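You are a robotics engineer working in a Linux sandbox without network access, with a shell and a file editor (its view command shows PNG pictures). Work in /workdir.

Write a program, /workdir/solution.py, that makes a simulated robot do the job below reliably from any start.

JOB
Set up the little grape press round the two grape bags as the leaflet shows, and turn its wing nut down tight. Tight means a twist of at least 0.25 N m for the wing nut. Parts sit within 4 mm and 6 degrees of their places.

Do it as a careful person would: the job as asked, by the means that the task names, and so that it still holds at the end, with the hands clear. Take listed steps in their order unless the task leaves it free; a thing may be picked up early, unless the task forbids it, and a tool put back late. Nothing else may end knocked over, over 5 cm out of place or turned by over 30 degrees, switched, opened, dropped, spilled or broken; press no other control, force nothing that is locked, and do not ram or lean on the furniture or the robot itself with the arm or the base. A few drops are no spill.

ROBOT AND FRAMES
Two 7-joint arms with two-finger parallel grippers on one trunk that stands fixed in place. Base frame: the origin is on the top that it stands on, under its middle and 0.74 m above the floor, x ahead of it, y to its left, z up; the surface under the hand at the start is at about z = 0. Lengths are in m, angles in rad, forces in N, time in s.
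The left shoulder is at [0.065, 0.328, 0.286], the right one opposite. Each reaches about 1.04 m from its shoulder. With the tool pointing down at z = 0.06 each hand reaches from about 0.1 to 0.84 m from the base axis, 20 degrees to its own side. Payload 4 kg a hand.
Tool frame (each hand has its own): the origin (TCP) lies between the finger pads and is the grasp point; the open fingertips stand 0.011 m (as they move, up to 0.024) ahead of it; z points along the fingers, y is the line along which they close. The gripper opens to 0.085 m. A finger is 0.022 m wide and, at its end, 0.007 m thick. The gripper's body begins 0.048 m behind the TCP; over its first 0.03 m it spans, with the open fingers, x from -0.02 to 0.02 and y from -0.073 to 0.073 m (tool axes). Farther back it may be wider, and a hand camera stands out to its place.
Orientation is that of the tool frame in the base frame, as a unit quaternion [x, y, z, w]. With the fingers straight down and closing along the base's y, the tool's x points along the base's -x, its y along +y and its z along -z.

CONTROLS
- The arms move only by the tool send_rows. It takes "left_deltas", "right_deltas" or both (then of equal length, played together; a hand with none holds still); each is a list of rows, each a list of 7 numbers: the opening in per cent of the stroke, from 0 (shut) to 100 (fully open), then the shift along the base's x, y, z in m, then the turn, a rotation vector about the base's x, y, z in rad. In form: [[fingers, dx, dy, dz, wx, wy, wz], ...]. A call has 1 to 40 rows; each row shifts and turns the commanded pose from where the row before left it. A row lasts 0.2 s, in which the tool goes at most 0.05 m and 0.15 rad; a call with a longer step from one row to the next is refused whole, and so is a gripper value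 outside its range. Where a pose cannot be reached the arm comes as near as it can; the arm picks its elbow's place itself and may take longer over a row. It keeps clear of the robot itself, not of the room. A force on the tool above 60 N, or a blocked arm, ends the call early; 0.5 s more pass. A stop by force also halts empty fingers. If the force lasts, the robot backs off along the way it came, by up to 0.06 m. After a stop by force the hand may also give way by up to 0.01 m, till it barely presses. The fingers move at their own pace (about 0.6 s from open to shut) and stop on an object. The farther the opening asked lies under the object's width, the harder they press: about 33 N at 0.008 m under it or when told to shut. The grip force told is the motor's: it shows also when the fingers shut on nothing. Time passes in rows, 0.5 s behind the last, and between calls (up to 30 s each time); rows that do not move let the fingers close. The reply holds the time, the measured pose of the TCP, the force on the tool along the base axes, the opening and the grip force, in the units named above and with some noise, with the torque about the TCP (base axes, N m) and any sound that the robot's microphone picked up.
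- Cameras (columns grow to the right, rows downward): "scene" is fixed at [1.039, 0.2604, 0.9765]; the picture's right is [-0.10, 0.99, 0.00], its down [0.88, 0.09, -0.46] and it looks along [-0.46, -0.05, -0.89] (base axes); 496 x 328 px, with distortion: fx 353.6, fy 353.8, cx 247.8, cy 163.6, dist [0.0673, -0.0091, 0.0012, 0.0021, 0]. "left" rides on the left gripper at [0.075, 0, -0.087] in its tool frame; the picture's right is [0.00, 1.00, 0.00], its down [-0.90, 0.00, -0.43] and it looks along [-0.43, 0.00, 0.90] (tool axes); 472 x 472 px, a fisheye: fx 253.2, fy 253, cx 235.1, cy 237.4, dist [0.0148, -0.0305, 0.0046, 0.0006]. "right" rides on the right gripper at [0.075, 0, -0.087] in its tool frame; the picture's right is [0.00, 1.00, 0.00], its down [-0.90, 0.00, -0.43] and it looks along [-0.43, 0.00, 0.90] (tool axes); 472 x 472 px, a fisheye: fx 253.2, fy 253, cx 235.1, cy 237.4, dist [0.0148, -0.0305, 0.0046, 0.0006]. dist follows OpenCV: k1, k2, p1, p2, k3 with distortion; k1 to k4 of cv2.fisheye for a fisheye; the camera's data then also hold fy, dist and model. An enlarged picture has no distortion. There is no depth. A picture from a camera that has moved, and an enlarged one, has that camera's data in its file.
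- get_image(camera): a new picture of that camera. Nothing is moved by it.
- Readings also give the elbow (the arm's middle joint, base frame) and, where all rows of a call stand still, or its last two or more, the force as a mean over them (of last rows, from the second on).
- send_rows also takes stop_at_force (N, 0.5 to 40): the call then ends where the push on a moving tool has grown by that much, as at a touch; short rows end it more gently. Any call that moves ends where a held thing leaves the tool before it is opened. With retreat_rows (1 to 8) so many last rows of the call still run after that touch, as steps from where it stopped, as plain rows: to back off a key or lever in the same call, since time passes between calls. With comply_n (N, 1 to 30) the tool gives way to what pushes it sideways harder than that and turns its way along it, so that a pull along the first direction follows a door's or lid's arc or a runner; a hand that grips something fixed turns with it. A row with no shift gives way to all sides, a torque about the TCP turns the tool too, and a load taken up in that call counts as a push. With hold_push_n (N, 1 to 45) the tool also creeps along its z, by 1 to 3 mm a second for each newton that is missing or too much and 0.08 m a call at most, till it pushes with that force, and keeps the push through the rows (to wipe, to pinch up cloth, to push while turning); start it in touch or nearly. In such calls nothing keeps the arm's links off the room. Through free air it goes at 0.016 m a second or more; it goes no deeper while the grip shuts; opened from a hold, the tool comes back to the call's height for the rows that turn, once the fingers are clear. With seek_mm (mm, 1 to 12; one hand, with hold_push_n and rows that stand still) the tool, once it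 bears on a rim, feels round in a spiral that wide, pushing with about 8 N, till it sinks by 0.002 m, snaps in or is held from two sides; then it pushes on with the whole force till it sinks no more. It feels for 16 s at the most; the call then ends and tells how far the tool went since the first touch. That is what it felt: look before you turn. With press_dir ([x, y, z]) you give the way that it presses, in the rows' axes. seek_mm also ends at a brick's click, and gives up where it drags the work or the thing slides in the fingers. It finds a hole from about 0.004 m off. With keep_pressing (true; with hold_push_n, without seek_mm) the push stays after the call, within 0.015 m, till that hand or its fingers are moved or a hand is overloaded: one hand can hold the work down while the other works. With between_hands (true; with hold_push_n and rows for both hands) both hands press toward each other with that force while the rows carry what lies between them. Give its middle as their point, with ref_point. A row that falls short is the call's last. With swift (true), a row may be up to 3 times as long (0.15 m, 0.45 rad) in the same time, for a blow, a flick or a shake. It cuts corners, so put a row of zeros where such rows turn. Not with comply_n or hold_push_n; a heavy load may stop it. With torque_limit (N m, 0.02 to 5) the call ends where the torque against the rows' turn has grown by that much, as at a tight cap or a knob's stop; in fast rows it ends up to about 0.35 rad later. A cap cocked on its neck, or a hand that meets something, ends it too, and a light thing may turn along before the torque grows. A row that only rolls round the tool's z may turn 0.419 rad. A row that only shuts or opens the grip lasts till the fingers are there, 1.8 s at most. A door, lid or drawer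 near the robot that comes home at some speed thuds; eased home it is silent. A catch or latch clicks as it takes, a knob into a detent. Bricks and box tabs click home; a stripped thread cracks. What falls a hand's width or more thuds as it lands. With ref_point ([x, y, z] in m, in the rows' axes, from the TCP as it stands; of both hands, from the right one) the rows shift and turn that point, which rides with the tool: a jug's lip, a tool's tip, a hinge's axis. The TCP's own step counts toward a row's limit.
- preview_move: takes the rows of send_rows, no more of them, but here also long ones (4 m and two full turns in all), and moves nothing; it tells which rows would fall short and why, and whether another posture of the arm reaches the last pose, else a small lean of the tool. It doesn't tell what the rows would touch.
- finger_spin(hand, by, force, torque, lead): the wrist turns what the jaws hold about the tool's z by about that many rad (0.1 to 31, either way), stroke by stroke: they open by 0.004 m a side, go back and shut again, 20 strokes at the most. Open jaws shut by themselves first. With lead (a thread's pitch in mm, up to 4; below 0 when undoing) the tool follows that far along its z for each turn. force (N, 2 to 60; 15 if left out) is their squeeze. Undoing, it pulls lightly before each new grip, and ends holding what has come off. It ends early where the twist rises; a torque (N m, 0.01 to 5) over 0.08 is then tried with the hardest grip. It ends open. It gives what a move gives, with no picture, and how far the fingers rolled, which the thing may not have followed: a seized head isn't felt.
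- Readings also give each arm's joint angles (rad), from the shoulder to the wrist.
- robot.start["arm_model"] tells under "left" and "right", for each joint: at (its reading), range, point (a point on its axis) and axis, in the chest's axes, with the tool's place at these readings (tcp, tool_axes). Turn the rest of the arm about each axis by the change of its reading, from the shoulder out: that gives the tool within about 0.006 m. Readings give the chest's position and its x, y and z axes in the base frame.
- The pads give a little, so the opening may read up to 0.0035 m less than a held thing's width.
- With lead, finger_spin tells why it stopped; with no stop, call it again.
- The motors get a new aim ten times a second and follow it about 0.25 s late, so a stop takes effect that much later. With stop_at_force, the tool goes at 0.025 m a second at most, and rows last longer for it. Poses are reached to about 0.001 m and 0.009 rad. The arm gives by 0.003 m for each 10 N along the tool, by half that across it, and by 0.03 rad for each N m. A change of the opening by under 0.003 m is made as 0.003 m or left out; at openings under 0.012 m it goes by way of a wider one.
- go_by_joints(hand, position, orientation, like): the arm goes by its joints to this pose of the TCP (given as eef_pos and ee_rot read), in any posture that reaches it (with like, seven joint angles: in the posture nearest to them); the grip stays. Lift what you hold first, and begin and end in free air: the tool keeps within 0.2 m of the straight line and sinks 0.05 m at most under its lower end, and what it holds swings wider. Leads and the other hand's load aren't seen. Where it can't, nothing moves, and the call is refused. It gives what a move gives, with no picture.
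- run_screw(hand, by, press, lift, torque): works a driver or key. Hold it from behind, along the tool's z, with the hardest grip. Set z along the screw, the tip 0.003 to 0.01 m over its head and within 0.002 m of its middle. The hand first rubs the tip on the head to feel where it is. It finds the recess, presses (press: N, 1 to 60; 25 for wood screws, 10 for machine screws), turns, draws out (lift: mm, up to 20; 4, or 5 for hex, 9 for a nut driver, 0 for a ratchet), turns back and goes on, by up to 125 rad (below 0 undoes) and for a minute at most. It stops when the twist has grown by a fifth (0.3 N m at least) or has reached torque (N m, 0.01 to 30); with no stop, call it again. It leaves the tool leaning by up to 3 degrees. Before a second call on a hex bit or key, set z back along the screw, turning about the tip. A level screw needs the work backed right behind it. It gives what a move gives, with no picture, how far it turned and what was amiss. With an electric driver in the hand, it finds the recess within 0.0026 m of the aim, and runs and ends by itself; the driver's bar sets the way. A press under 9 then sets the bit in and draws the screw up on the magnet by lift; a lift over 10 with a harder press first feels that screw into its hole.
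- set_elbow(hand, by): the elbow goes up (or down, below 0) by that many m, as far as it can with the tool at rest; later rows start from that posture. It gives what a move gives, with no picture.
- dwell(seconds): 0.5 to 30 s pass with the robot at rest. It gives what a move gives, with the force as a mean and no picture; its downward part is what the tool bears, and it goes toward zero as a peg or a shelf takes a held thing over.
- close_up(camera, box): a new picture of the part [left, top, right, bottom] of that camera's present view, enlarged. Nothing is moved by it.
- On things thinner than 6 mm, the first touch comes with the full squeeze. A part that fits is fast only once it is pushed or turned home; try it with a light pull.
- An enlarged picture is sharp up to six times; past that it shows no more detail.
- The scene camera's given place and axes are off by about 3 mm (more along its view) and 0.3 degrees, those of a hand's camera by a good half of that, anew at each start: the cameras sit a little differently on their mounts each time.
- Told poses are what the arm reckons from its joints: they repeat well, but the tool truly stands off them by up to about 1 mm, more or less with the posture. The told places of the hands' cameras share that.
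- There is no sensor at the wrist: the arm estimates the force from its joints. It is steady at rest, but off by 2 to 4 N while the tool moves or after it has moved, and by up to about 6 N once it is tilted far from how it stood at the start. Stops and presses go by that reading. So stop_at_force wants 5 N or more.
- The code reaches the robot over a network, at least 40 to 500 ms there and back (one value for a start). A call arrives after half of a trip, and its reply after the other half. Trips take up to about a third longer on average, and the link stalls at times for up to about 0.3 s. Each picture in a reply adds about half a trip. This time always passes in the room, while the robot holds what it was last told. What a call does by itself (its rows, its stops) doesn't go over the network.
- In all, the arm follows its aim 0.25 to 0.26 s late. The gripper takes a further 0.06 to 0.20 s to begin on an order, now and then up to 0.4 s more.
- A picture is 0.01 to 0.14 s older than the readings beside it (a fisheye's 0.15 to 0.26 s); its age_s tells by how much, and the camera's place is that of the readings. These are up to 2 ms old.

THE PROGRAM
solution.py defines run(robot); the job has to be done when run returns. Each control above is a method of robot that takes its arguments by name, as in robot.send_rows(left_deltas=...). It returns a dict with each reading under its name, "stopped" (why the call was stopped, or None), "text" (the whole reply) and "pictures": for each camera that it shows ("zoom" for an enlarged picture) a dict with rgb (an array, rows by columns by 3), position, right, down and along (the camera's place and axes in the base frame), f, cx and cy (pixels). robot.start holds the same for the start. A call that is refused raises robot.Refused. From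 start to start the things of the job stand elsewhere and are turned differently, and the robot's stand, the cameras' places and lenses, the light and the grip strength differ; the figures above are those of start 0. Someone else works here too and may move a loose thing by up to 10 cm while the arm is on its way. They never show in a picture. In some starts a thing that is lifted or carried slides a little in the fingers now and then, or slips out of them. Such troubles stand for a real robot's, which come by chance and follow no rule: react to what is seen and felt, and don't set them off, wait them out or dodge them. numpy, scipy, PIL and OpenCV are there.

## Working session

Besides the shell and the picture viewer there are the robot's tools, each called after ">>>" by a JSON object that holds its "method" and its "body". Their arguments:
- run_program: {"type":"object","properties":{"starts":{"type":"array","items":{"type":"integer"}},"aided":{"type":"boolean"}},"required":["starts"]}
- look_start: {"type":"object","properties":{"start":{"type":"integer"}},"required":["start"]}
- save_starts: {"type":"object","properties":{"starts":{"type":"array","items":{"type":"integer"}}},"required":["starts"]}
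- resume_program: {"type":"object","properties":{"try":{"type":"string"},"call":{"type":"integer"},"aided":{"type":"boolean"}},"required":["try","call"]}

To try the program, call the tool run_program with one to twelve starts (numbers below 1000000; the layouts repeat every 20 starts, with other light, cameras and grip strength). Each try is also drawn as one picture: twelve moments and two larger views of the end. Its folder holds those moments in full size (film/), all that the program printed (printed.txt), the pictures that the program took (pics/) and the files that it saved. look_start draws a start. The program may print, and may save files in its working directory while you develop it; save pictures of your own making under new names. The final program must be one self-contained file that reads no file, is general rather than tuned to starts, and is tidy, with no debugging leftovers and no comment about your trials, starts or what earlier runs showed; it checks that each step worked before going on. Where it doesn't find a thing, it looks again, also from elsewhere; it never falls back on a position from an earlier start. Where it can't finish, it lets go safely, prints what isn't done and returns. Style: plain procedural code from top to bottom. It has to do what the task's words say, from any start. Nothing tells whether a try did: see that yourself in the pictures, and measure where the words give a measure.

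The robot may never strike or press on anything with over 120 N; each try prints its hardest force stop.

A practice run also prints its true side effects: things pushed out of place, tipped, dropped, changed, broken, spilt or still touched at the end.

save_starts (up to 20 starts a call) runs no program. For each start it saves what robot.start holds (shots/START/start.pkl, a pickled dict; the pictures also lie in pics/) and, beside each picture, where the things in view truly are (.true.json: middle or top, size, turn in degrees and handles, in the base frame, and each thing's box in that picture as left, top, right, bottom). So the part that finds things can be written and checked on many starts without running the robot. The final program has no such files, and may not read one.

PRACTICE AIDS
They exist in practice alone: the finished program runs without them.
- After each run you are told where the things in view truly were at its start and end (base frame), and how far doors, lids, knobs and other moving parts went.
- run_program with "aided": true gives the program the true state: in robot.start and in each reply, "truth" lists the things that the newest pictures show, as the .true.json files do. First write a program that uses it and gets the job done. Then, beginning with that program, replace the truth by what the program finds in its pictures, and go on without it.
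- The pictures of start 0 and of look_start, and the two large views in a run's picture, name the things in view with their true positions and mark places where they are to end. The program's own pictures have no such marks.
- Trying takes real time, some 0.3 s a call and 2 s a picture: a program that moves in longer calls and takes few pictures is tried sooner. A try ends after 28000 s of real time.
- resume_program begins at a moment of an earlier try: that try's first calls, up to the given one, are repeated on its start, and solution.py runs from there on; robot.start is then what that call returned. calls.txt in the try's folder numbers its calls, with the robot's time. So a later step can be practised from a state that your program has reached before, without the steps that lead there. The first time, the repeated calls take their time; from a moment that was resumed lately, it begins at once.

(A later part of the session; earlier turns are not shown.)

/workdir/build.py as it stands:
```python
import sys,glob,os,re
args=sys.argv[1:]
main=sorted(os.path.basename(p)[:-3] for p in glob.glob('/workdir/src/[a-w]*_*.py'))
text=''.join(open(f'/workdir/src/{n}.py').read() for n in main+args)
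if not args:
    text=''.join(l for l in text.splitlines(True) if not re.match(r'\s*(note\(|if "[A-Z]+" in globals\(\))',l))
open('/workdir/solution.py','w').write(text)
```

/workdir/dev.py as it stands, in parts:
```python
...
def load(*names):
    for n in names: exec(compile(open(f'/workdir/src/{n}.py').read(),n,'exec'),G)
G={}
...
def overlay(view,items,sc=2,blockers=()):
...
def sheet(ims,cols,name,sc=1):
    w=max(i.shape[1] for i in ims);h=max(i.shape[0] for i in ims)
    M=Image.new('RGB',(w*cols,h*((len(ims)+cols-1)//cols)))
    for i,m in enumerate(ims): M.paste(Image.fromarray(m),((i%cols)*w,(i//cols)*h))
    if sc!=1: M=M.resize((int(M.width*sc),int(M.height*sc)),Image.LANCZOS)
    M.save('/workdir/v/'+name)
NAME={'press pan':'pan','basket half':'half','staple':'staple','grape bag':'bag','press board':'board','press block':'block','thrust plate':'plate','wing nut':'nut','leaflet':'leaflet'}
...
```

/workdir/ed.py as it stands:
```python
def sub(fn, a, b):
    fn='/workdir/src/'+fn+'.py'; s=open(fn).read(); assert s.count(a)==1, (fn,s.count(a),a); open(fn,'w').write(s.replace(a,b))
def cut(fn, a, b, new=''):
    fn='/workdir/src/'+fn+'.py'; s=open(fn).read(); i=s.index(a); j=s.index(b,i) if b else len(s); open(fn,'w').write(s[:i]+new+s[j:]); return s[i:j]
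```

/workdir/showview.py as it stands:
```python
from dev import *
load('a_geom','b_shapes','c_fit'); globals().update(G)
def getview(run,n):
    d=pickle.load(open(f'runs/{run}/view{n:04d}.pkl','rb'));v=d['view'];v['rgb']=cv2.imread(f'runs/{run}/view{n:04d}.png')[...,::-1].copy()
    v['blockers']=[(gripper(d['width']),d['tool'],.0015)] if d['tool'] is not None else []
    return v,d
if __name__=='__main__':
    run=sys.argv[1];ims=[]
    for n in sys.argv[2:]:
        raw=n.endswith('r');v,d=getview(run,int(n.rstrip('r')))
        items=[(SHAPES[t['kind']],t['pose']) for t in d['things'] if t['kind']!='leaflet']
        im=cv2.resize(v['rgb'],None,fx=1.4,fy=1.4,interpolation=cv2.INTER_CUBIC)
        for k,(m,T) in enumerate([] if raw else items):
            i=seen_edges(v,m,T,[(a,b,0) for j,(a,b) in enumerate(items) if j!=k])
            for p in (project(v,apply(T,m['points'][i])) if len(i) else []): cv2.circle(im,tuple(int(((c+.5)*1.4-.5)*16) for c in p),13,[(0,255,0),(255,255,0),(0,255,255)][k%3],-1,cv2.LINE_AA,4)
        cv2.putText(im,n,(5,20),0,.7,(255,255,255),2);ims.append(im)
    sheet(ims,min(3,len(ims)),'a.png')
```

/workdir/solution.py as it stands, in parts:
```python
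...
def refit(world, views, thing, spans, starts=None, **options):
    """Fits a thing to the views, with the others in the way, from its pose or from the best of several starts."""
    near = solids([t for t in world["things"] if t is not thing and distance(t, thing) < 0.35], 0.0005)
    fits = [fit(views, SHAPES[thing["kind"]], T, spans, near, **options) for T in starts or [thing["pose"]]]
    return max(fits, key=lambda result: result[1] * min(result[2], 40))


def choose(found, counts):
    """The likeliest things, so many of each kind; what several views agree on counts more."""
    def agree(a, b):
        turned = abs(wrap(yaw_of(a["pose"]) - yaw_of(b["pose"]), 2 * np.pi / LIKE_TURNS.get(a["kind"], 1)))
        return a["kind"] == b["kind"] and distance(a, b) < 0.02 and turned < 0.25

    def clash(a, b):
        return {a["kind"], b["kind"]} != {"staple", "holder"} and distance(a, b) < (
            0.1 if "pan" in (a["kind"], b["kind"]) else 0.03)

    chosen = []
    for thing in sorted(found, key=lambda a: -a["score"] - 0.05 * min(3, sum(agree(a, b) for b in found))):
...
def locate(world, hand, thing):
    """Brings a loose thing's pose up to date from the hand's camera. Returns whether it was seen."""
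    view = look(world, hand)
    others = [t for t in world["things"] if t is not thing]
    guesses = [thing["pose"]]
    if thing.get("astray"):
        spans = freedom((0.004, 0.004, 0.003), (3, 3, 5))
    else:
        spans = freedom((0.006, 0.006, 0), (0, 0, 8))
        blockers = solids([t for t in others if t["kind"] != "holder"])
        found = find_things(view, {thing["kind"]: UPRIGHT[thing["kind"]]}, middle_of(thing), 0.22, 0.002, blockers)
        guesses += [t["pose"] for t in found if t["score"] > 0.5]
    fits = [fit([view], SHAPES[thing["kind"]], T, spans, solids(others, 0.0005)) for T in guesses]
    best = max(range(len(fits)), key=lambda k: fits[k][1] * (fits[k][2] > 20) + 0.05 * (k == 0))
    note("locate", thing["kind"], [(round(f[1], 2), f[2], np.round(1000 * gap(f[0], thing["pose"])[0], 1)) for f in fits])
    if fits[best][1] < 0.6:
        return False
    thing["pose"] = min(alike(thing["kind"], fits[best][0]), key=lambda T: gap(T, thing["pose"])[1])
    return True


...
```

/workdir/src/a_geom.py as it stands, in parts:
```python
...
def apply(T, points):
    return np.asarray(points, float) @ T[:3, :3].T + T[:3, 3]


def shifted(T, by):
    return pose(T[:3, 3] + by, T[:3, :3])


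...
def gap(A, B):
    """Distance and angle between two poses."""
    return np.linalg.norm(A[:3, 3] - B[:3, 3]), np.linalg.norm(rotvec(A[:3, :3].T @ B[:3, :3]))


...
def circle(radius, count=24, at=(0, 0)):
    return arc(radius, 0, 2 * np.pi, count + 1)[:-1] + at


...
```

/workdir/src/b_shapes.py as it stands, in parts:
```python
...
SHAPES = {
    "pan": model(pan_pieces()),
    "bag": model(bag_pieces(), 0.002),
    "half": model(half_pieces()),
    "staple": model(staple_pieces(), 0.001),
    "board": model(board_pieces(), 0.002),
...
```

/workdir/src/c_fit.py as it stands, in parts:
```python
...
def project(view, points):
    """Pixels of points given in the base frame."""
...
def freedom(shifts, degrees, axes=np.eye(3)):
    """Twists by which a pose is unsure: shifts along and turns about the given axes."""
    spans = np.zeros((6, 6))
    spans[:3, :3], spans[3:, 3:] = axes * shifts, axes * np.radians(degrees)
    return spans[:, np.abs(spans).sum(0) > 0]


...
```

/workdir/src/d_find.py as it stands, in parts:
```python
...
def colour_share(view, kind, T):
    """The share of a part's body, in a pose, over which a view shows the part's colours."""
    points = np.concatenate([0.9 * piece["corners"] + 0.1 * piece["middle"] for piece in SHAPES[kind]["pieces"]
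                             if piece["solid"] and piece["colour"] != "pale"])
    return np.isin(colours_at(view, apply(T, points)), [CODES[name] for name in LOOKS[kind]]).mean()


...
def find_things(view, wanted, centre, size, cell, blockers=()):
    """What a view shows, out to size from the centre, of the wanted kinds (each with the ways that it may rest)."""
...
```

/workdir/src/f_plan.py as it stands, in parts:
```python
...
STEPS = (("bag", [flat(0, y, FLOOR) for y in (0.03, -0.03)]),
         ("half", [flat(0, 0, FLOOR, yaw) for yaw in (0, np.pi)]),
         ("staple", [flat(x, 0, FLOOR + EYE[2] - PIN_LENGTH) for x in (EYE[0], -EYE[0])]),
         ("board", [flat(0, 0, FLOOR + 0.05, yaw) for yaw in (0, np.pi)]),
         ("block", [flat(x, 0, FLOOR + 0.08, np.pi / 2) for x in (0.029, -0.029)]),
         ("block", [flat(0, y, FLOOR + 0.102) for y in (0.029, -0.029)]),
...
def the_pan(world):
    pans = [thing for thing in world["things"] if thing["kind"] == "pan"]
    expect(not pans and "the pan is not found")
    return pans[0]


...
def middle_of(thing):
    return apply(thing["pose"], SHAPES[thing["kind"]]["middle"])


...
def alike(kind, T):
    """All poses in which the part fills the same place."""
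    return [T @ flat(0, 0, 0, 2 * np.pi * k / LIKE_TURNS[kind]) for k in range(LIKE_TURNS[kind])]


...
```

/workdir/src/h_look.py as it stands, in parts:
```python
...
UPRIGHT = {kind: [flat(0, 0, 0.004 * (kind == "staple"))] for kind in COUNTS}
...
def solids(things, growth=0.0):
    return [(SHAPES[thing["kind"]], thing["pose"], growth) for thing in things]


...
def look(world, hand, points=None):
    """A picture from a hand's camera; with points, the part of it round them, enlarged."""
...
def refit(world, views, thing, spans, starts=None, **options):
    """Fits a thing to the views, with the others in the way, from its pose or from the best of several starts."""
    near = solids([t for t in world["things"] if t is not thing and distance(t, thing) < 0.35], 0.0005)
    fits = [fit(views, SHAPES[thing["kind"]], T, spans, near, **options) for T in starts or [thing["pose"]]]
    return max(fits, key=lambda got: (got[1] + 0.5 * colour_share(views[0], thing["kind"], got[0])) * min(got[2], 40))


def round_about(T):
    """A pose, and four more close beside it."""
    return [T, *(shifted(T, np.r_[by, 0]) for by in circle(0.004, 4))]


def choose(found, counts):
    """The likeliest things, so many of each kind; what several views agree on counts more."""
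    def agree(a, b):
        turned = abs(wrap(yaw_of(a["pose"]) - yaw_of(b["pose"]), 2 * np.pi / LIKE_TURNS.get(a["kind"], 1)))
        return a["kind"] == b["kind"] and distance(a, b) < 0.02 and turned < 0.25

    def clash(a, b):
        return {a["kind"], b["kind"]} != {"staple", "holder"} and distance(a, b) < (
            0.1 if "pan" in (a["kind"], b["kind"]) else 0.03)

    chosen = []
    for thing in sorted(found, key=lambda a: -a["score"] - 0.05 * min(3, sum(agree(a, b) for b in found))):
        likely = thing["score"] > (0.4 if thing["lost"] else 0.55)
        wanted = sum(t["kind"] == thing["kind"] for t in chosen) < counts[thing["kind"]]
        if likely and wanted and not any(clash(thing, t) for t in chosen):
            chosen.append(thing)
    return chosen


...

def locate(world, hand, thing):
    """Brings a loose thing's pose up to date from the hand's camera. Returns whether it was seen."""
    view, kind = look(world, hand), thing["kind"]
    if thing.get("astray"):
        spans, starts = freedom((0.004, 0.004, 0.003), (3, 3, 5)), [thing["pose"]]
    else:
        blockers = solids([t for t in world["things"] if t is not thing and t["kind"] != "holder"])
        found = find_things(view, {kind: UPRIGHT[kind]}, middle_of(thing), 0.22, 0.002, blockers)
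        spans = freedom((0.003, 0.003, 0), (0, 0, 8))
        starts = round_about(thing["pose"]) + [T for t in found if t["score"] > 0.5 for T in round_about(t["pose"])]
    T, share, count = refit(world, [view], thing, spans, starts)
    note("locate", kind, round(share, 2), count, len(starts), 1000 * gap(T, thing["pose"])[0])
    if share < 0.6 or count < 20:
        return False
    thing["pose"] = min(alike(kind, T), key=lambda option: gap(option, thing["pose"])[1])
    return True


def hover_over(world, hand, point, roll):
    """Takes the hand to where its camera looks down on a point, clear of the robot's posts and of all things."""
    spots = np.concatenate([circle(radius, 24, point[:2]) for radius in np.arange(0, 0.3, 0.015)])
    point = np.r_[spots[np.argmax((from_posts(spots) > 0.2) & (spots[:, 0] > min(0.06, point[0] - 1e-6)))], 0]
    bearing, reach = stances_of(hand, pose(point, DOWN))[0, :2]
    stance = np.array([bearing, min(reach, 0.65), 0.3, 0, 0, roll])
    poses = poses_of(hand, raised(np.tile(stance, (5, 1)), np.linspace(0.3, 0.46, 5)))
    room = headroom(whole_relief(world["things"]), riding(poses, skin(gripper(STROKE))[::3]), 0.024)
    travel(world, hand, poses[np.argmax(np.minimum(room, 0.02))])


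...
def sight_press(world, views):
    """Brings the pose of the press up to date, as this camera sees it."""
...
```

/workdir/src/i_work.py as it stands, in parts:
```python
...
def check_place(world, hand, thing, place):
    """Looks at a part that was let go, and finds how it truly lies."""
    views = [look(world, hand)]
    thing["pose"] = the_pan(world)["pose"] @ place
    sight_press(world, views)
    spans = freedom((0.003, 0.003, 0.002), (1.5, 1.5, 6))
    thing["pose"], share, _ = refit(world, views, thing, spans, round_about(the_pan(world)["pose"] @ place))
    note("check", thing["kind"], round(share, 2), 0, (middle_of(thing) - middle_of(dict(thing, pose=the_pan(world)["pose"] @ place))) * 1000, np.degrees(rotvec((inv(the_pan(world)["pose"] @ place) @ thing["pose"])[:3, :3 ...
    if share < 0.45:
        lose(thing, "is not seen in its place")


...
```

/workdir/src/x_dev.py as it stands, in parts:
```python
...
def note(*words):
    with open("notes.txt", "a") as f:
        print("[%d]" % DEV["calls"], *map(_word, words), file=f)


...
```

```bash
cd /workdir && grep -h -E "^\[(136|260|281)\] check" runs/030_start132/notes.txt; grep -h -E "^\[(318|337)\] check" runs/033_start142/notes.txt;  grep -h -E "^\[309\] check" runs/030_start134/notes.txt; grep -h -E "^\[283\] check" runs/030_start137/notes.txt; cat > t_chk.py <<'E'
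from showview import *
load('d_find','e_reach','f_plan','g_move','h_look','hh_search','i_work','j_job'); G['note']=lambda *a:a[0]=='check' and print('  ',*[np.round(x,1) if isinstance(x,np.ndarray) else x for x in a]); globals().update(G)
ims=[]
for r,n,KIND in (('030_start132',136,'staple'),('030_start132',260,'block'),('030_start132',281,'block'),('033_start142',318,'block'),('033_start142',337,'block'),('030_start137',283,'block')):
        v,d=getview(r,int(n));v['blockers'].append((SHAPES['robot'],np.eye(4),0));tp=d['tool'][:3,3]
        th=min((t for t in d['things'] if t['kind']==KIND and 'step' not in t),key=lambda t:np.linalg.norm(middle_of(t)[:2]-tp[:2]))
        G['look']=lambda *a:v;w={'things':d['things']}
        place=min((T for k,ps in STEPS if k==KIND for P in ps for T in alike(KIND,P)),key=lambda T:sum(np.array(gap(the_pan(w)['pose']@T,th['pose']))*(1,.02)))
        check_place(w,'left',th,place)
        tr=min((t for t in d['truth'] if NAME.get(t['name'])==KIND),key=lambda t:np.linalg.norm(np.array(t['centre'])-middle_of(th)))
        print(r,n,'true off',(1000*(tr['centre']-apply(the_pan(w)['pose']@place,SHAPES[KIND]['middle']))).round(1))
        im=overlay(v,[(SHAPES[KIND],th['pose'])],6,solids([t for t in d['things'] if t is not th]));c=(project(v,middle_of(th))[0]*6).astype(int)
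        raw=cv2.resize(v['rgb'],None,fx=6,fy=6,interpolation=cv2.INTER_CUBIC);im=cv2.addWeighted(im,.4,raw,.6,0)
        ims.append(np.pad(im,((400,400),(400,400),(0,0)))[c[1]:c[1]+800,c[0]:c[0]+800])
sheet(ims,3,'a.png',.7)
E
python t_chk.py
```

```text
[136] check staple 0.85 0 [0.306, -0.721, 0.165] [-0.04, -0.081, 0.583]
[260] check block 0.9 0 [-0.508, 0.957, 0.014] [0.043, -0.393, 0.252]
[281] check block 0.92 0 [-0.19, -3.701, 0.374] [0.067, -0.101, 0.382]
[318] check block 0.81 0 [0.158, -1.171, 0.534] [-0.001, 0.221, 0.56]
[337] check block 0.8 0 [0.208, -2.24, 0.217] [-0.132, 0.151, -0.485]
[309] check block 0.93 0 [-2.1, -2.482, 0.126] [0.172, -0.291, 0.299]
[283] check block 0.77 0 [-0.573, 0.79, 0.464] [0.024, -0.046, -0.098]
   check staple 0.9 0 [ 3.1 -1.1 -0.4] [-0.5 -0.   0.9]
030_start132 136 true off [ 2.5 -1.4  0.5]
   check block 0.92 0 [-0.6  3.4  1. ] [0.  0.4 0.3]
030_start132 260 true off [-0.1  0.1  0. ]
   check block 0.92 0 [-0.2 -3.5  0. ] [ 0.1 -0.2  0.4]
030_start132 281 true off [-0.5 -1.   0. ]
   check block 0.86 0 [ 0.5 -3.8  1.2] [ 0.  -0.3  0.5]
033_start142 318 true off [-1.  -0.8  0. ]
   check block 0.82 0 [ 0.4 -3.6  0.8] [-0.1 -0.2 -0.4]
033_start142 337 true off [-0.6 -1.3  0. ]
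   check block 0.78 0 [-0.4  3.6  0.9] [ 0.   0.1 -0.1]
030_start137 283 true off [0.  0.2 0. ]
```

View /workdir/v/a.png

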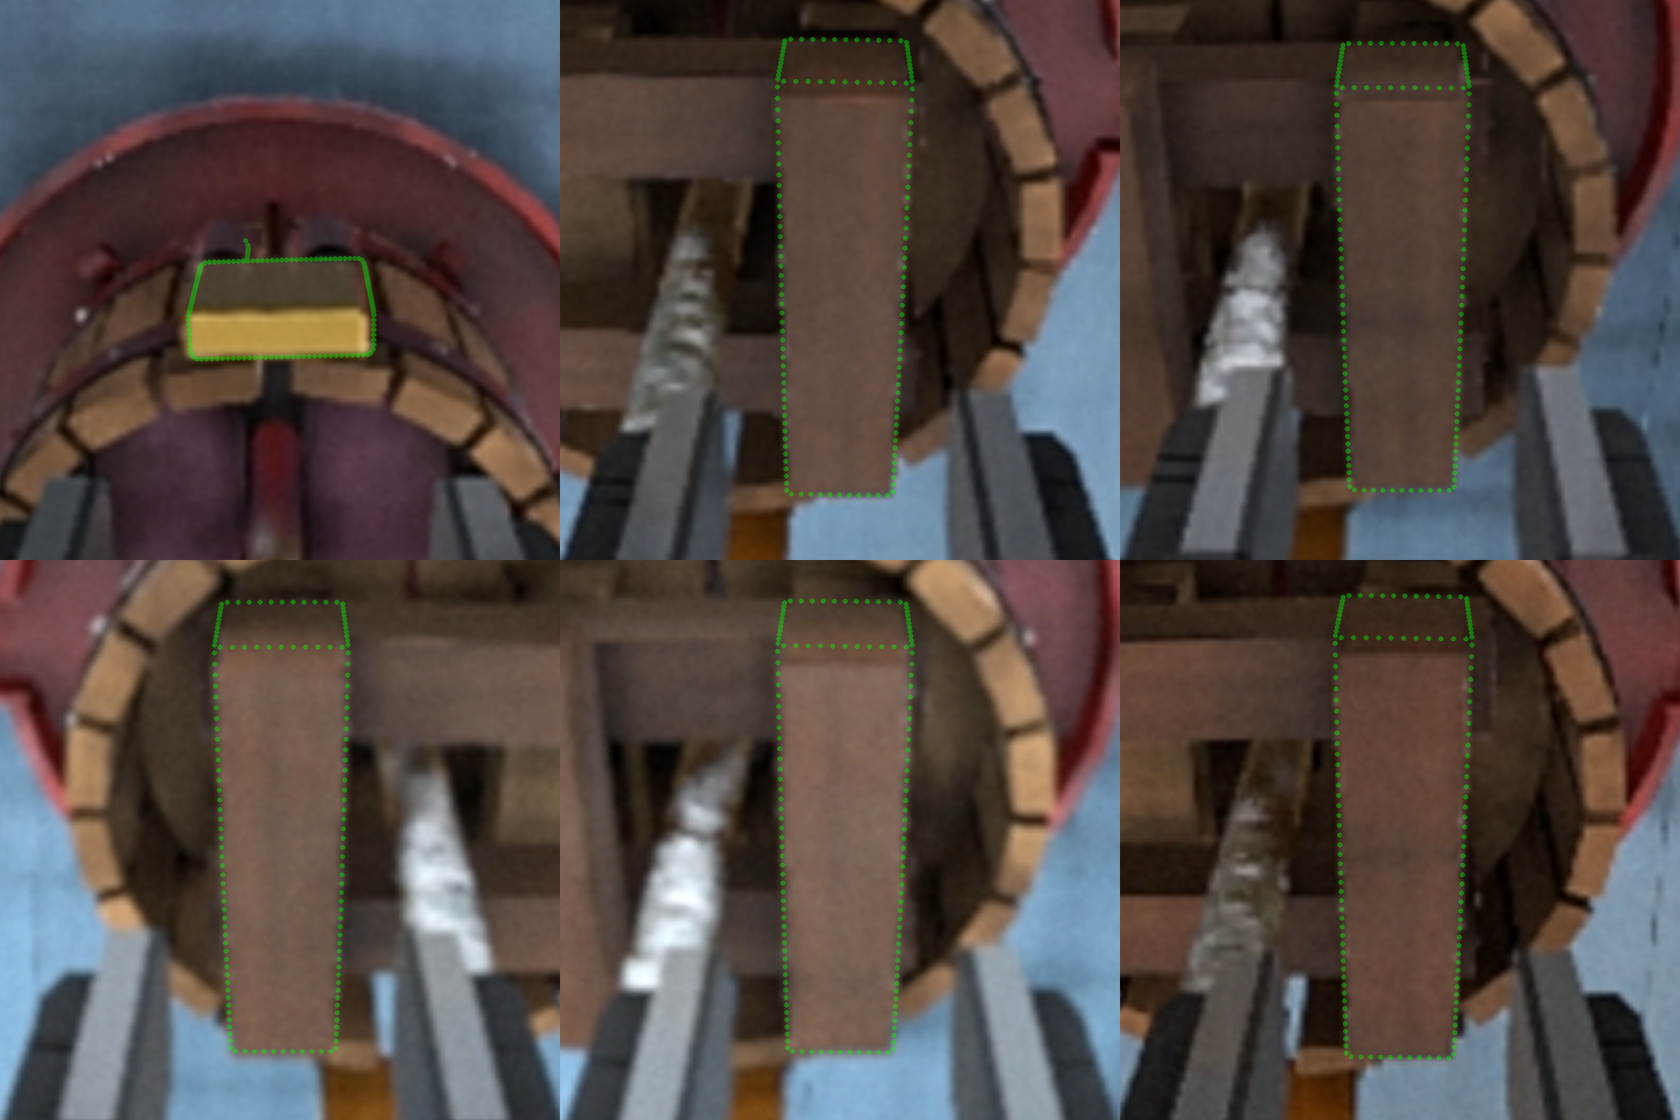

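```bash
cd /workdir && python - <<'E'
from ed import *
cut('h_look','    return max(fits, key=lambda got:','def choose(','''    return max(fits, key=lambda result: result[1] * min(result[2], 40))


def pin_down(world, view, thing, spans, guesses):
    """Fits a thing from round each guess. Colour tells like edges apart, and a pose near the first guess is liked."""
    def merit(result):
        T, share, count = result
        return (count > 20) * share + 0.5 * colour_share(view, thing["kind"], T) - min(0.1, 25 * gap(T, guesses[0])[0])

    starts = [shifted(T, (x, y, 0)) for T in guesses for x, y in ((0, 0), *circle(0.004, 4))]
    return max((refit(world, [view], thing, spans, [T]) for T in starts), key=merit)


''')
cut('h_look','def locate(','def hover_over','''def locate(world, hand, thing):
    """Brings a loose thing's pose up to date from the hand's camera. Returns whether it was seen."""
    view, kind, guesses = look(world, hand), thing["kind"], [thing["pose"]]
    if thing.get("astray"):
        spans = freedom((0.003, 0.003, 0.003), (3, 3, 5))
    else:
        spans = freedom((0.003, 0.003, 0), (0, 0, 8))
        blockers = solids([t for t in world["things"] if t is not thing and t["kind"] != "holder"])
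        found = find_things(view, {kind: UPRIGHT[kind]}, middle_of(thing), 0.22, 0.002, blockers)
        guesses += [t["pose"] for t in found if t["score"] > 0.5]
    T, share, count = pin_down(world, view, thing, spans, guesses)
    note("locate", kind, round(share, 2), count, len(guesses), 1000 * gap(T, thing["pose"])[0])
    if share < 0.6 or count <= 20:
        return False
    thing["pose"] = min(alike(kind, T), key=lambda option: gap(option, thing["pose"])[1])
    return True


''')
sub('i_work','''    views = [look(world, hand)]
    thing["pose"] = the_pan(world)["pose"] @ place
    sight_press(world, views)
''','''    view = look(world, hand)
    thing["pose"] = the_pan(world)["pose"] @ place
    sight_press(world, [view])
''')
sub('i_work','refit(world, views, thing, spans, round_about(the_pan(world)["pose"] @ place))','pin_down(world, view, thing, spans, [the_pan(world)["pose"] @ place])')
E
export OMP_NUM_THREADS=1; timeout 570 python t_loc.py 0 > /tmp/l0 2>&1 & timeout 570 python t_loc.py 1 > /tmp/l1 2>&1; wait; cat /tmp/l0 /tmp/l1 | grep -v "^('locate', '[bnp]"
```

```text
030_start130 99 locate half False 53.4 0
030_start132 281 check block False 2.4 0
033_start125 204 locate block False 88.3 0
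033_start142 117 locate half True 12.7 0
('check', 'bag') 18 0.92 2.0 0.1s
('check', 'block') 37 1.17 2.5 0.2s
('check', 'board') 18 0.96 2.3 0.3s
('check', 'half') 18 1.21 2.7 0.3s
('check', 'plate') 8 0.82 2.0 0.3s
('check', 'staple') 18 1.33 2.9 0.2s
('locate', 'half') 12 1.97 12.7 0.6s
('locate', 'staple') 36 0.97 2.1 0.2s
030_start137 159 locate staple False 55.2 90
('check', 'bag') 18 0.64 1.5 0.2s
('check', 'block') 33 0.87 2.2 0.2s
('check', 'board') 16 0.99 2.3 0.2s
('check', 'half') 18 1.1 1.8 0.3s
('check', 'plate') 8 1.01 1.4 0.3s
('check', 'staple') 17 1.01 1.8 0.2s
('locate', 'half') 15 0.99 2.3 0.6s
('locate', 'staple') 52 1.28 3.4 0.2s
```

```bash
cd /workdir && python build.py && python lint.py; cp solution.py bak/final_2.py; python build.py x_dev
```

```text
lines 2152 long []
unused top ['run'] twice set()
```

>>> {"method": "run_program", "body": {"starts": [151,152,153,154,155,156,157,158,159,147], "aided": true}}

```text
start 151: the program ran to its end; ended at 1094 s after 444 calls; force stops 0; side effects: none; picture: runs/035_start151/film.png
truly, at the start (base frame, m): press pan middle [0.426, 0.143, 0.105], turned 44.0 degrees; basket half middle [0.158, 0.138, 0.05], turned -60.0 degrees; staple middle [0.522, -0.016, 0.033], turned 135.0 degrees; grape bag middle [0.321, -0.011, 0.025], turned -94.0 degrees; press board middle [0.23, -0.212, 0.015], turned -122.0 degrees; press block middle [0.413, -0.098, 0.011], turned 81.0 degrees; press block middle [0.172, -0.079, 0.011], turned -37.0 degrees; basket half middle [0.505, 0.399, 0.05], turned 39.0 degrees; staple middle [0.581, 0.044, 0.033], turned 135.0 degrees; grape bag middle [0.613, 0.379, 0.025], turned -131.0 degrees; press board middle [0.719, 0.351, 0.015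], turned 31.0 degrees; press block middle [0.521, 0.25, 0.011], turned 131.0 degrees; press block middle [0.695, 0.179, 0.011], turned 20.0 degrees; thrust plate middle [0.001, -0.172, 0.013], turned 35.0 degrees; wing nut middle [0.632, 0.508, 0.017], turned -157.0 degrees; leaflet middle [0.391, 0.58, 0.133], turned 53.0 degrees
truly, at the end (base frame, m): press pan middle [0.426, 0.143, 0.105], turned 44.0 degrees; basket half middle [0.391, 0.18, 0.09], turned 43.0 degrees; staple middle [0.48, 0.21, 0.128], turned 43.0 degrees; press board middle [0.396, 0.175, 0.105], turned 43.0 degrees; press block middle [0.44, 0.171, 0.131], turned -47.0 degrees; press block middle [0.437, 0.13, 0.153], turned -137.0 degrees; basket half middle [0.445, 0.123, 0.09], turned -137.0 degrees; staple middle [0.356, 0.094, 0.128], turned 44.0 degrees; press board middle [0.439, 0.128, 0.105], turned -136.0 degrees; press block middle [0.398, 0.173, 0.153], turned -138.0 degrees; press block middle [0.396, 0.132, 0.131], turned -47.0 degrees; thrust plate middle [0.418, 0.152, 0.177], turned -123.0 degrees; wing nut middle [0.418, 0.152, 0.207], turned 177.0 degrees; leaflet middle [0.391, 0.58, 0.133], turned 53.0 degrees
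Trouble: stopped in row 19 (left hand): the held thing left the tool; the commanded pose is now the measured one
The press is set up and its wing nut is tight.

start 152: the program ran to its end; ended at 1208 s after 479 calls; force stops 0; side effects: none; picture: runs/035_start152/film.png
truly, at the start (base frame, m): press pan middle [0.343, 0.315, 0.105], turned 90.0 degrees; basket half middle [0.304, 0.06, 0.05], turned 84.0 degrees; staple middle [0.58, 0.258, 0.033], turned -180.0 degrees; grape bag middle [0.424, 0.089, 0.025], turned 89.0 degrees; press board middle [0.495, -0.065, 0.015], turned -75.0 degrees; press block middle [0.539, 0.117, 0.011], turned 117.0 degrees; press block middle [0.396, -0.219, 0.011], turned -4.0 degrees; basket half middle [0.32, 0.508, 0.05], turned -161.0 degrees; staple middle [0.58, 0.342, 0.033], turned -180.0 degrees; grape bag middle [0.528, 0.563, 0.025], turned -23.0 degrees; press board middle [0.409, 0.708, 0.015], turned 97.0 degrees; press block middle [0.566, 0.457, 0.011], turned 120.0 degrees; press block middle [0.511, 0.718, 0.011], turned -164.0 degrees; thrust plate middle [0.216, -0.203, 0.013], turned 161.0 degrees; wing nut middle [0.279, 0.758, 0.017], turned 141.0 degrees; leaflet middle [0.066, 0.604, 0.133], turned 92.0 degrees
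truly, at the end (base frame, m): press pan middle [0.343, 0.315, 0.105], turned 90.0 degrees; basket half middle [0.37, 0.315, 0.09], turned -89.0 degrees; staple middle [0.332, 0.229, 0.128], turned -89.0 degrees; press board middle [0.299, 0.314, 0.105], turned 90.0 degrees; press block middle [0.33, 0.344, 0.131], turned 180.0 degrees; press block middle [0.302, 0.316, 0.153], turned 89.0 degrees; basket half middle [0.291, 0.314, 0.09], turned 91.0 degrees; staple middle [0.329, 0.399, 0.128], turned -89.0 degrees; press board middle [0.362, 0.315, 0.105], turned -91.0 degrees; press block middle [0.33, 0.286, 0.131], turned -2.0 degrees; press block middle [0.36, 0.315, 0.152], turned -91.0 degrees; thrust plate middle [0.33, 0.316, 0.177], turned -110.0 degrees; wing nut middle [0.33, 0.315, 0.207], turned 22.0 degrees; leaflet middle [0.066, 0.604, 0.133], turned 92.0 degrees; back board middle [0.3, -0.895, 0.07], turned 90.0 degrees
The press is set up and its wing nut is tight.

start 153: the program ran to its end; ended at 1327 s after 508 calls; force stops 0; side effects: none; picture: runs/035_start153/film.png
truly, at the start (base frame, m): press pan middle [0.402, 0.3, 0.105], turned 90.0 degrees; basket half middle [0.258, 0.079, 0.05], turned -52.0 degrees; staple middle [0.58, 0.258, 0.033], turned -180.0 degrees; grape bag middle [0.415, 0.129, 0.025], turned 1.0 degrees; press board middle [0.446, -0.042, 0.015], turned -119.0 degrees; press block middle [0.523, 0.158, 0.011], turned -178.0 degrees; press block middle [0.567, -0.046, 0.011], turned 161.0 degrees; basket half middle [0.264, 0.609, 0.05], turned -84.0 degrees; staple middle [0.58, 0.342, 0.033], turned -180.0 degrees; grape bag middle [0.185, 0.284, 0.025], turned 109.0 degrees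; press board middle [0.409, 0.537, 0.015], turned 87.0 degrees; press block middle [0.595, 0.44, 0.011], turned -92.0 degrees; press block middle [0.512, 0.567, 0.011], turned 87.0 degrees; thrust plate middle [0.33, -0.202, 0.013], turned -106.0 degrees; wing nut middle [0.364, 0.745, 0.017], turned 85.0 degrees; leaflet middle [0.078, 0.617, 0.133], turned 91.0 degrees
truly, at the end (base frame, m): press pan middle [0.402, 0.3, 0.105], turned 90.0 degrees; basket half middle [0.429, 0.299, 0.09], turned -91.0 degrees; staple middle [0.389, 0.216, 0.128], turned -90.0 degrees; press board middle [0.422, 0.3, 0.105], turned -90.0 degrees; press block middle [0.39, 0.271, 0.131], turned 180.0 degrees; press block middle [0.419, 0.299, 0.153], turned -89.0 degrees; basket half middle [0.351, 0.3, 0.09], turned 90.0 degrees; staple middle [0.39, 0.385, 0.128], turned -91.0 degrees; press board middle [0.358, 0.301, 0.105], turned 89.0 degrees; press block middle [0.389, 0.33, 0.131], turned 180.0 degrees; press block middle [0.36, 0.3, 0.153], turned 90.0 degrees; thrust plate middle [0.389, 0.3, 0.177], turned -15.0 degrees; wing nut middle [0.39, 0.3, 0.207], turned 59.0 degrees; leaflet middle [0.078, 0.617, 0.133], turned 91.0 degrees; back board middle [0.3, -0.895, 0.07], turned 90.0 degrees
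Trouble: stopped in row 10 (left hand): the held thing left the tool; the commanded pose is now the measured one
Trouble: stopped in row 9 (left hand): the held thing left the tool; the commanded pose is now the measured one
Trouble: the block cannot be gripped where it lies
The press is set up and its wing nut is tight.

start 154: the program ran to its end; ended at 1056 s after 434 calls; force stops 0; side effects: none; picture: runs/035_start154/film.png
truly, at the start (base frame, m): press pan middle [0.381, 0.177, 0.105], turned 36.0 degrees; basket half middle [0.19, 0.088, 0.05], turned -49.0 degrees; staple middle [0.522, -0.016, 0.033], turned 135.0 degrees; grape bag middle [0.365, -0.05, 0.025], turned 127.0 degrees; press board middle [0.196, -0.293, 0.015], turned 166.0 degrees; press block middle [0.165, -0.127, 0.011], turned 174.0 degrees; press block middle [0.344, -0.202, 0.011], turned -157.0 degrees; basket half middle [0.541, 0.377, 0.05], turned 46.0 degrees; staple middle [0.581, 0.044, 0.033], turned 135.0 degrees; grape bag middle [0.613, 0.257, 0.025], turned 86.0 degrees; press board middle [0.73, 0.358, 0.015], turned -147.0 degrees; press block middle [0.72, 0.156, 0.011], turned -132.0 degrees; press block middle [0.789, 0.267, 0.011], turned -86.0 degrees; thrust plate middle [0.052, -0.168, 0.013], turned 114.0 degrees; wing nut middle [0.69, 0.499, 0.017], turned 46.0 degrees; leaflet middle [0.403, 0.581, 0.133], turned 43.0 degrees
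truly, at the end (base frame, m): press pan middle [0.381, 0.177, 0.105], turned 36.0 degrees; basket half middle [0.397, 0.156, 0.09], turned -144.0 degrees; staple middle [0.442, 0.238, 0.128], turned -145.0 degrees; press board middle [0.355, 0.213, 0.105], turned 37.0 degrees; press block middle [0.39, 0.165, 0.153], turned 36.0 degrees; press block middle [0.35, 0.17, 0.131], turned -55.0 degrees; basket half middle [0.351, 0.22, 0.09], turned 36.0 degrees; staple middle [0.306, 0.137, 0.128], turned 35.0 degrees; press board middle [0.393, 0.161, 0.105], turned -144.0 degrees; press block middle [0.397, 0.206, 0.131], turned 126.0 degrees; press block middle [0.355, 0.21, 0.153], turned 36.0 degrees; thrust plate middle [0.374, 0.187, 0.177], turned -129.0 degrees; wing nut middle [0.374, 0.187, 0.207], turned -25.0 degrees; leaflet middle [0.403, 0.581, 0.133], turned 43.0 degrees
The press is set up and its wing nut is tight.

start 155: the program ran to its end; ended at 1184 s after 465 calls; force stops 0; side effects: none; picture: runs/035_start155/film.png
truly, at the start (base frame, m): press pan middle [0.344, 0.295, 0.105], turned 87.0 degrees; basket half middle [0.3, 0.035, 0.05], turned -87.0 degrees; staple middle [0.58, 0.258, 0.033], turned -180.0 degrees; grape bag middle [0.422, 0.079, 0.025], turned 162.0 degrees; press board middle [0.391, -0.186, 0.015], turned 56.0 degrees; press block middle [0.58, 0.133, 0.011], turned 24.0 degrees; press block middle [0.58, -0.003, 0.011], turned 141.0 degrees; basket half middle [0.318, 0.575, 0.05], turned -65.0 degrees; staple middle [0.58, 0.342, 0.033], turned -180.0 degrees; grape bag middle [0.532, 0.51, 0.025], turned -80.0 degrees; press board middle [0.44, 0.683, 0.015], turned 89.0 degrees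; press block middle [0.51, 0.356, 0.011], turned 99.0 degrees; press block middle [0.555, 0.651, 0.011], turned -128.0 degrees; thrust plate middle [0.248, -0.198, 0.013], turned -55.0 degrees; wing nut middle [0.533, 0.797, 0.017], turned -134.0 degrees; leaflet middle [0.087, 0.641, 0.133], turned 90.0 degrees
truly, at the end (base frame, m): press pan middle [0.344, 0.295, 0.105], turned 87.0 degrees; basket half middle [0.37, 0.293, 0.09], turned -93.0 degrees; staple middle [0.326, 0.21, 0.128], turned -94.0 degrees; press board middle [0.299, 0.299, 0.105], turned 84.0 degrees; press block middle [0.301, 0.297, 0.153], turned 85.0 degrees; press block middle [0.359, 0.293, 0.153], turned 85.0 degrees; basket half middle [0.292, 0.298, 0.09], turned 87.0 degrees; staple middle [0.336, 0.38, 0.128], turned -95.0 degrees; press board middle [0.364, 0.293, 0.105], turned -95.0 degrees; press block middle [0.329, 0.266, 0.131], turned -4.0 degrees; press block middle [0.334, 0.325, 0.131], turned 175.0 degrees; thrust plate middle [0.331, 0.295, 0.177], turned 30.0 degrees; wing nut middle [0.331, 0.296, 0.207], turned -149.0 degrees; leaflet middle [0.087, 0.641, 0.133], turned 90.0 degrees; back board middle [0.3, -0.895, 0.07], turned 90.0 degrees
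The press is set up and its wing nut is tight.

start 156: the program ran to its end; ended at 1383 s after 513 calls; force stops 0; side effects: none; picture: runs/035_start156/film.png
truly, at the start (base frame, m): press pan middle [0.409, -0.095, 0.105], turned 87.0 degrees; basket half middle [0.269, -0.339, 0.05], turned -75.0 degrees; staple middle [0.58, -0.142, 0.033], turned -180.0 degrees; grape bag middle [0.405, -0.292, 0.025], turned 30.0 degrees; press board middle [0.465, -0.427, 0.015], turned 101.0 degrees; press block middle [0.584, -0.39, 0.011], turned 159.0 degrees; press block middle [0.407, -0.601, 0.011], turned -151.0 degrees; basket half middle [0.355, 0.138, 0.05], turned 74.0 degrees; staple middle [0.58, -0.058, 0.033], turned -180.0 degrees; grape bag middle [0.567, 0.323, 0.025], turned 59.0 degrees; press board middle [0.471, 0.235, 0.015], turned 89.0 degrees; press block middle [0.544, 0.112, 0.011], turned -171.0 degrees; press block middle [0.322, 0.29, 0.011], turned 139.0 degrees; thrust plate middle [0.313, -0.506, 0.013], turned -174.0 degrees; wing nut middle [0.449, 0.4, 0.017], turned 19.0 degrees; leaflet middle [0.157, 0.051, 0.133], turned 91.0 degrees
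truly, at the end (base frame, m): press pan middle [0.409, -0.095, 0.105], turned 87.0 degrees; basket half middle [0.435, -0.097, 0.09], turned -93.0 degrees; staple middle [0.391, -0.178, 0.128], turned 86.0 degrees; press board middle [0.429, -0.097, 0.105], turned -93.0 degrees; press block middle [0.397, -0.065, 0.131], turned 178.0 degrees; press block middle [0.426, -0.096, 0.153], turned 88.0 degrees; basket half middle [0.357, -0.092, 0.09], turned 87.0 degrees; staple middle [0.401, -0.009, 0.128], turned 87.0 degrees; press board middle [0.364, -0.092, 0.105], turned 87.0 degrees; press block middle [0.395, -0.123, 0.131], turned 176.0 degrees; press block middle [0.369, -0.094, 0.153], turned 87.0 degrees; thrust plate middle [0.397, -0.095, 0.177], turned -85.0 degrees; wing nut middle [0.396, -0.094, 0.207], turned 152.0 degrees
Trouble: stopped in row 7 (right hand): the held thing left the tool; the commanded pose is now the measured one
Trouble: stopped in row 9 (right hand): the held thing left the tool; the commanded pose is now the measured one
The press is set up and its wing nut is tight.

start 157: the program ran to its end; ended at 1055 s after 432 calls; force stops 0; side effects: none; picture: runs/035_start157/film.png
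truly, at the start (base frame, m): press pan middle [0.393, 0.305, 0.105], turned 88.0 degrees; basket half middle [0.228, 0.054, 0.05], turned -5.0 degrees; staple middle [0.58, 0.258, 0.033], turned -180.0 degrees; grape bag middle [0.412, 0.052, 0.025], turned -24.0 degrees; press board middle [0.462, -0.135, 0.015], turned 80.0 degrees; press block middle [0.571, 0.053, 0.011], turned 10.0 degrees; press block middle [0.579, -0.012, 0.011], turned -150.0 degrees; basket half middle [0.259, 0.569, 0.05], turned 84.0 degrees; staple middle [0.58, 0.342, 0.033], turned -180.0 degrees; grape bag middle [0.603, 0.619, 0.025], turned -81.0 degrees; press board middle [0.443, 0.686, 0.015], turned 161.0 degrees; press block middle [0.49, 0.542, 0.011], turned -146.0 degrees; press block middle [0.375, 0.59, 0.011], turned -160.0 degrees; thrust plate middle [0.236, -0.082, 0.013], turned 98.0 degrees; wing nut middle [0.271, 0.75, 0.017], turned 113.0 degrees; leaflet middle [0.071, 0.618, 0.133], turned 89.0 degrees
truly, at the end (base frame, m): press pan middle [0.393, 0.305, 0.105], turned 88.0 degrees; basket half middle [0.341, 0.307, 0.09], turned 89.0 degrees; staple middle [0.378, 0.22, 0.128], turned -92.0 degrees; press board middle [0.413, 0.304, 0.105], turned -92.0 degrees; press block middle [0.378, 0.277, 0.131], turned -2.0 degrees; press block middle [0.383, 0.334, 0.131], turned -3.0 degrees; basket half middle [0.42, 0.305, 0.09], turned -91.0 degrees; staple middle [0.382, 0.391, 0.128], turned 88.0 degrees; press board middle [0.348, 0.307, 0.105], turned 87.0 degrees; press block middle [0.351, 0.307, 0.152], turned -96.0 degrees; press block middle [0.409, 0.301, 0.153], turned -94.0 degrees; thrust plate middle [0.381, 0.305, 0.177], turned -177.0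 degrees; wing nut middle [0.381, 0.306, 0.207], turned 14.0 degrees; leaflet middle [0.071, 0.618, 0.133], turned 89.0 degrees; back board middle [0.3, -0.895, 0.07], turned 90.0 degrees
The press is set up and its wing nut is tight.

start 158: the program ran to its end; ended at 1132 s after 452 calls; force stops 0; side effects: none; picture: runs/035_start158/film.png
truly, at the start (base frame, m): press pan middle [0.391, 0.104, 0.105], turned 45.0 degrees; basket half middle [0.148, 0.182, 0.05], turned 6.0 degrees; staple middle [0.486, -0.051, 0.033], turned 135.0 degrees; grape bag middle [0.228, 0.003, 0.025], turned -88.0 degrees; press board middle [0.254, -0.194, 0.015], turned -126.0 degrees; press block middle [0.388, -0.153, 0.011], turned 119.0 degrees; press block middle [0.207, -0.343, 0.011], turned -169.0 degrees; basket half middle [0.473, 0.37, 0.05], turned 52.0 degrees; staple middle [0.546, 0.008, 0.033], turned 135.0 degrees; grape bag middle [0.538, 0.231, 0.025], turned -91.0 degrees; press board middle [0.778, 0.353, 0.015], turned 48.0 degrees; press block middle [0.671, 0.238, 0.011], turned 29.0 degrees; press block middle [0.742, 0.165, 0.011], turned -156.0 degrees; thrust plate middle [0.017, -0.146, 0.013], turned -46.0 degrees; wing nut middle [0.66, 0.492, 0.017], turned 0.0 degrees; leaflet middle [0.379, 0.567, 0.133], turned 32.0 degrees
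truly, at the end (base frame, m): press pan middle [0.391, 0.104, 0.105], turned 45.0 degrees; basket half middle [0.354, 0.141, 0.09], turned 44.0 degrees; staple middle [0.443, 0.172, 0.128], turned -134.0 degrees; press board middle [0.359, 0.136, 0.105], turned 44.0 degrees; press block middle [0.361, 0.094, 0.131], turned 134.0 degrees; press block middle [0.402, 0.092, 0.153], turned -136.0 degrees; basket half middle [0.41, 0.085, 0.09], turned -136.0 degrees; staple middle [0.321, 0.054, 0.128], turned -137.0 degrees; press board middle [0.404, 0.088, 0.105], turned -135.0 degrees; press block middle [0.403, 0.134, 0.131], turned -46.0 degrees; press block middle [0.364, 0.135, 0.153], turned 43.0 degrees; thrust plate middle [0.382, 0.112, 0.177], turned -27.0 degrees; wing nut middle [0.382, 0.113, 0.207], turned -7.0 degrees; leaflet middle [0.379, 0.567, 0.133], turned 32.0 degrees
Trouble: stopped in row 6 (left hand): the held thing left the tool; the commanded pose is now the measured one
The press is set up and its wing nut is tight.

start 159: the program ran to its end; ended at 1448 s after 521 calls; force stops 0; side effects: none; picture: runs/035_start159/film.png
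truly, at the start (base frame, m): press pan middle [0.442, 0.151, 0.105], turned 45.0 degrees; basket half middle [0.138, 0.092, 0.05], turned -111.0 degrees; staple middle [0.522, -0.016, 0.033], turned 135.0 degrees; grape bag middle [0.374, -0.087, 0.025], turned -141.0 degrees; press board middle [0.208, -0.216, 0.015], turned 157.0 degrees; press block middle [0.358, -0.201, 0.011], turned -118.0 degrees; press block middle [0.328, 0.007, 0.011], turned 89.0 degrees; basket half middle [0.539, 0.37, 0.05], turned 48.0 degrees; staple middle [0.581, 0.044, 0.033], turned 135.0 degrees; grape bag middle [0.323, 0.298, 0.025], turned -177.0 degrees; press board middle [0.839, 0.391, 0.015], turned -15.0 degrees; press block middle [0.61, 0.293, 0.011], turned -22.0 degrees; press block middle [0.713, 0.348, 0.011], turned 99.0 degrees; thrust plate middle [0.073, -0.086, 0.013], turned 34.0 degrees; wing nut middle [0.718, 0.592, 0.017], turned 151.0 degrees; leaflet middle [0.379, 0.589, 0.133], turned 43.0 degrees
truly, at the end (base frame, m): press pan middle [0.442, 0.151, 0.105], turned 45.0 degrees; basket half middle [0.406, 0.187, 0.09], turned 45.0 degrees; staple middle [0.373, 0.1, 0.128], turned 44.0 degrees; press board middle [0.413, 0.181, 0.105], turned 45.0 degrees; press block middle [0.456, 0.139, 0.153], turned 47.0 degrees; press block middle [0.453, 0.182, 0.131], turned 137.0 degrees; basket half middle [0.461, 0.133, 0.09], turned -135.0 degrees; staple middle [0.493, 0.22, 0.128], turned 44.0 degrees; press board middle [0.458, 0.138, 0.105], turned -135.0 degrees; press block middle [0.413, 0.179, 0.153], turned 47.0 degrees; press block middle [0.414, 0.14, 0.131], turned -44.0 degrees; thrust plate middle [0.435, 0.159, 0.177], turned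 82.0 degrees; wing nut middle [0.433, 0.159, 0.207], turned 4.0 degrees; leaflet middle [0.379, 0.589, 0.133], turned 43.0 degrees
Trouble: the pan does not take the block, and is looked over
The press is set up and its wing nut is tight.

start 147: the program ran to its end; ended at 1166 s after 505 calls; force stops 0; side effects: none; picture: runs/035_start147/film.png
truly, at the start (base frame, m): press pan middle [0.258, 0.287, 0.105], turned 94.0 degrees; basket half middle [0.198, 0.045, 0.05], turned -107.0 degrees; staple middle [0.48, 0.258, 0.033], turned 180.0 degrees; grape bag middle [0.455, 0.084, 0.025], turned 26.0 degrees; press board middle [0.347, -0.079, 0.015], turned 142.0 degrees; press block middle [0.515, -0.069, 0.011], turned -94.0 degrees; press block middle [0.347, 0.066, 0.011], turned 90.0 degrees; basket half middle [0.169, 0.547, 0.05], turned 93.0 degrees; staple middle [0.48, 0.342, 0.033], turned 180.0 degrees; grape bag middle [0.358, 0.469, 0.025], turned 71.0 degrees; press board middle [0.41, 0.644, 0.015], turned -105.0 degrees; press block middle [0.483, 0.491, 0.011], turned 72.0 degrees; press block middle [0.276, 0.538, 0.011], turned -70.0 degrees; thrust plate middle [0.075, -0.16, 0.013], turned 31.0 degrees; wing nut middle [0.189, 0.774, 0.017], turned 173.0 degrees
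truly, at the end (base frame, m): press pan middle [0.258, 0.287, 0.105], turned 94.0 degrees; basket half middle [0.207, 0.283, 0.09], turned 93.0 degrees; staple middle [0.25, 0.201, 0.128], turned 92.0 degrees; press board middle [0.278, 0.287, 0.105], turned -88.0 degrees; press block middle [0.217, 0.283, 0.153], turned -87.0 degrees; press block middle [0.248, 0.256, 0.131], turned -177.0 degrees; basket half middle [0.285, 0.287, 0.09], turned -87.0 degrees; staple middle [0.241, 0.369, 0.128], turned -87.0 degrees; press board middle [0.214, 0.284, 0.105], turned 93.0 degrees; press block middle [0.275, 0.287, 0.153], turned 93.0 degrees; press block middle [0.244, 0.315, 0.131], turned -176.0 degrees; thrust plate middle [0.245, 0.286, 0.177], turned -31.0 degrees; wing nut middle [0.246, 0.286, 0.207], turned 55.0 degrees; leaflet middle [-0.026, 0.608, 0.133], turned 93.0 degrees; back board middle [0.2, -0.895, 0.07], turned 90.0 degrees; side board middle [0.25, -0.895, 0.053], turned 90.0 degrees
Trouble: stopped in row 5 (left hand): the held thing left the tool; the commanded pose is now the measured one
The press is set up and its wing nut is tight.
```

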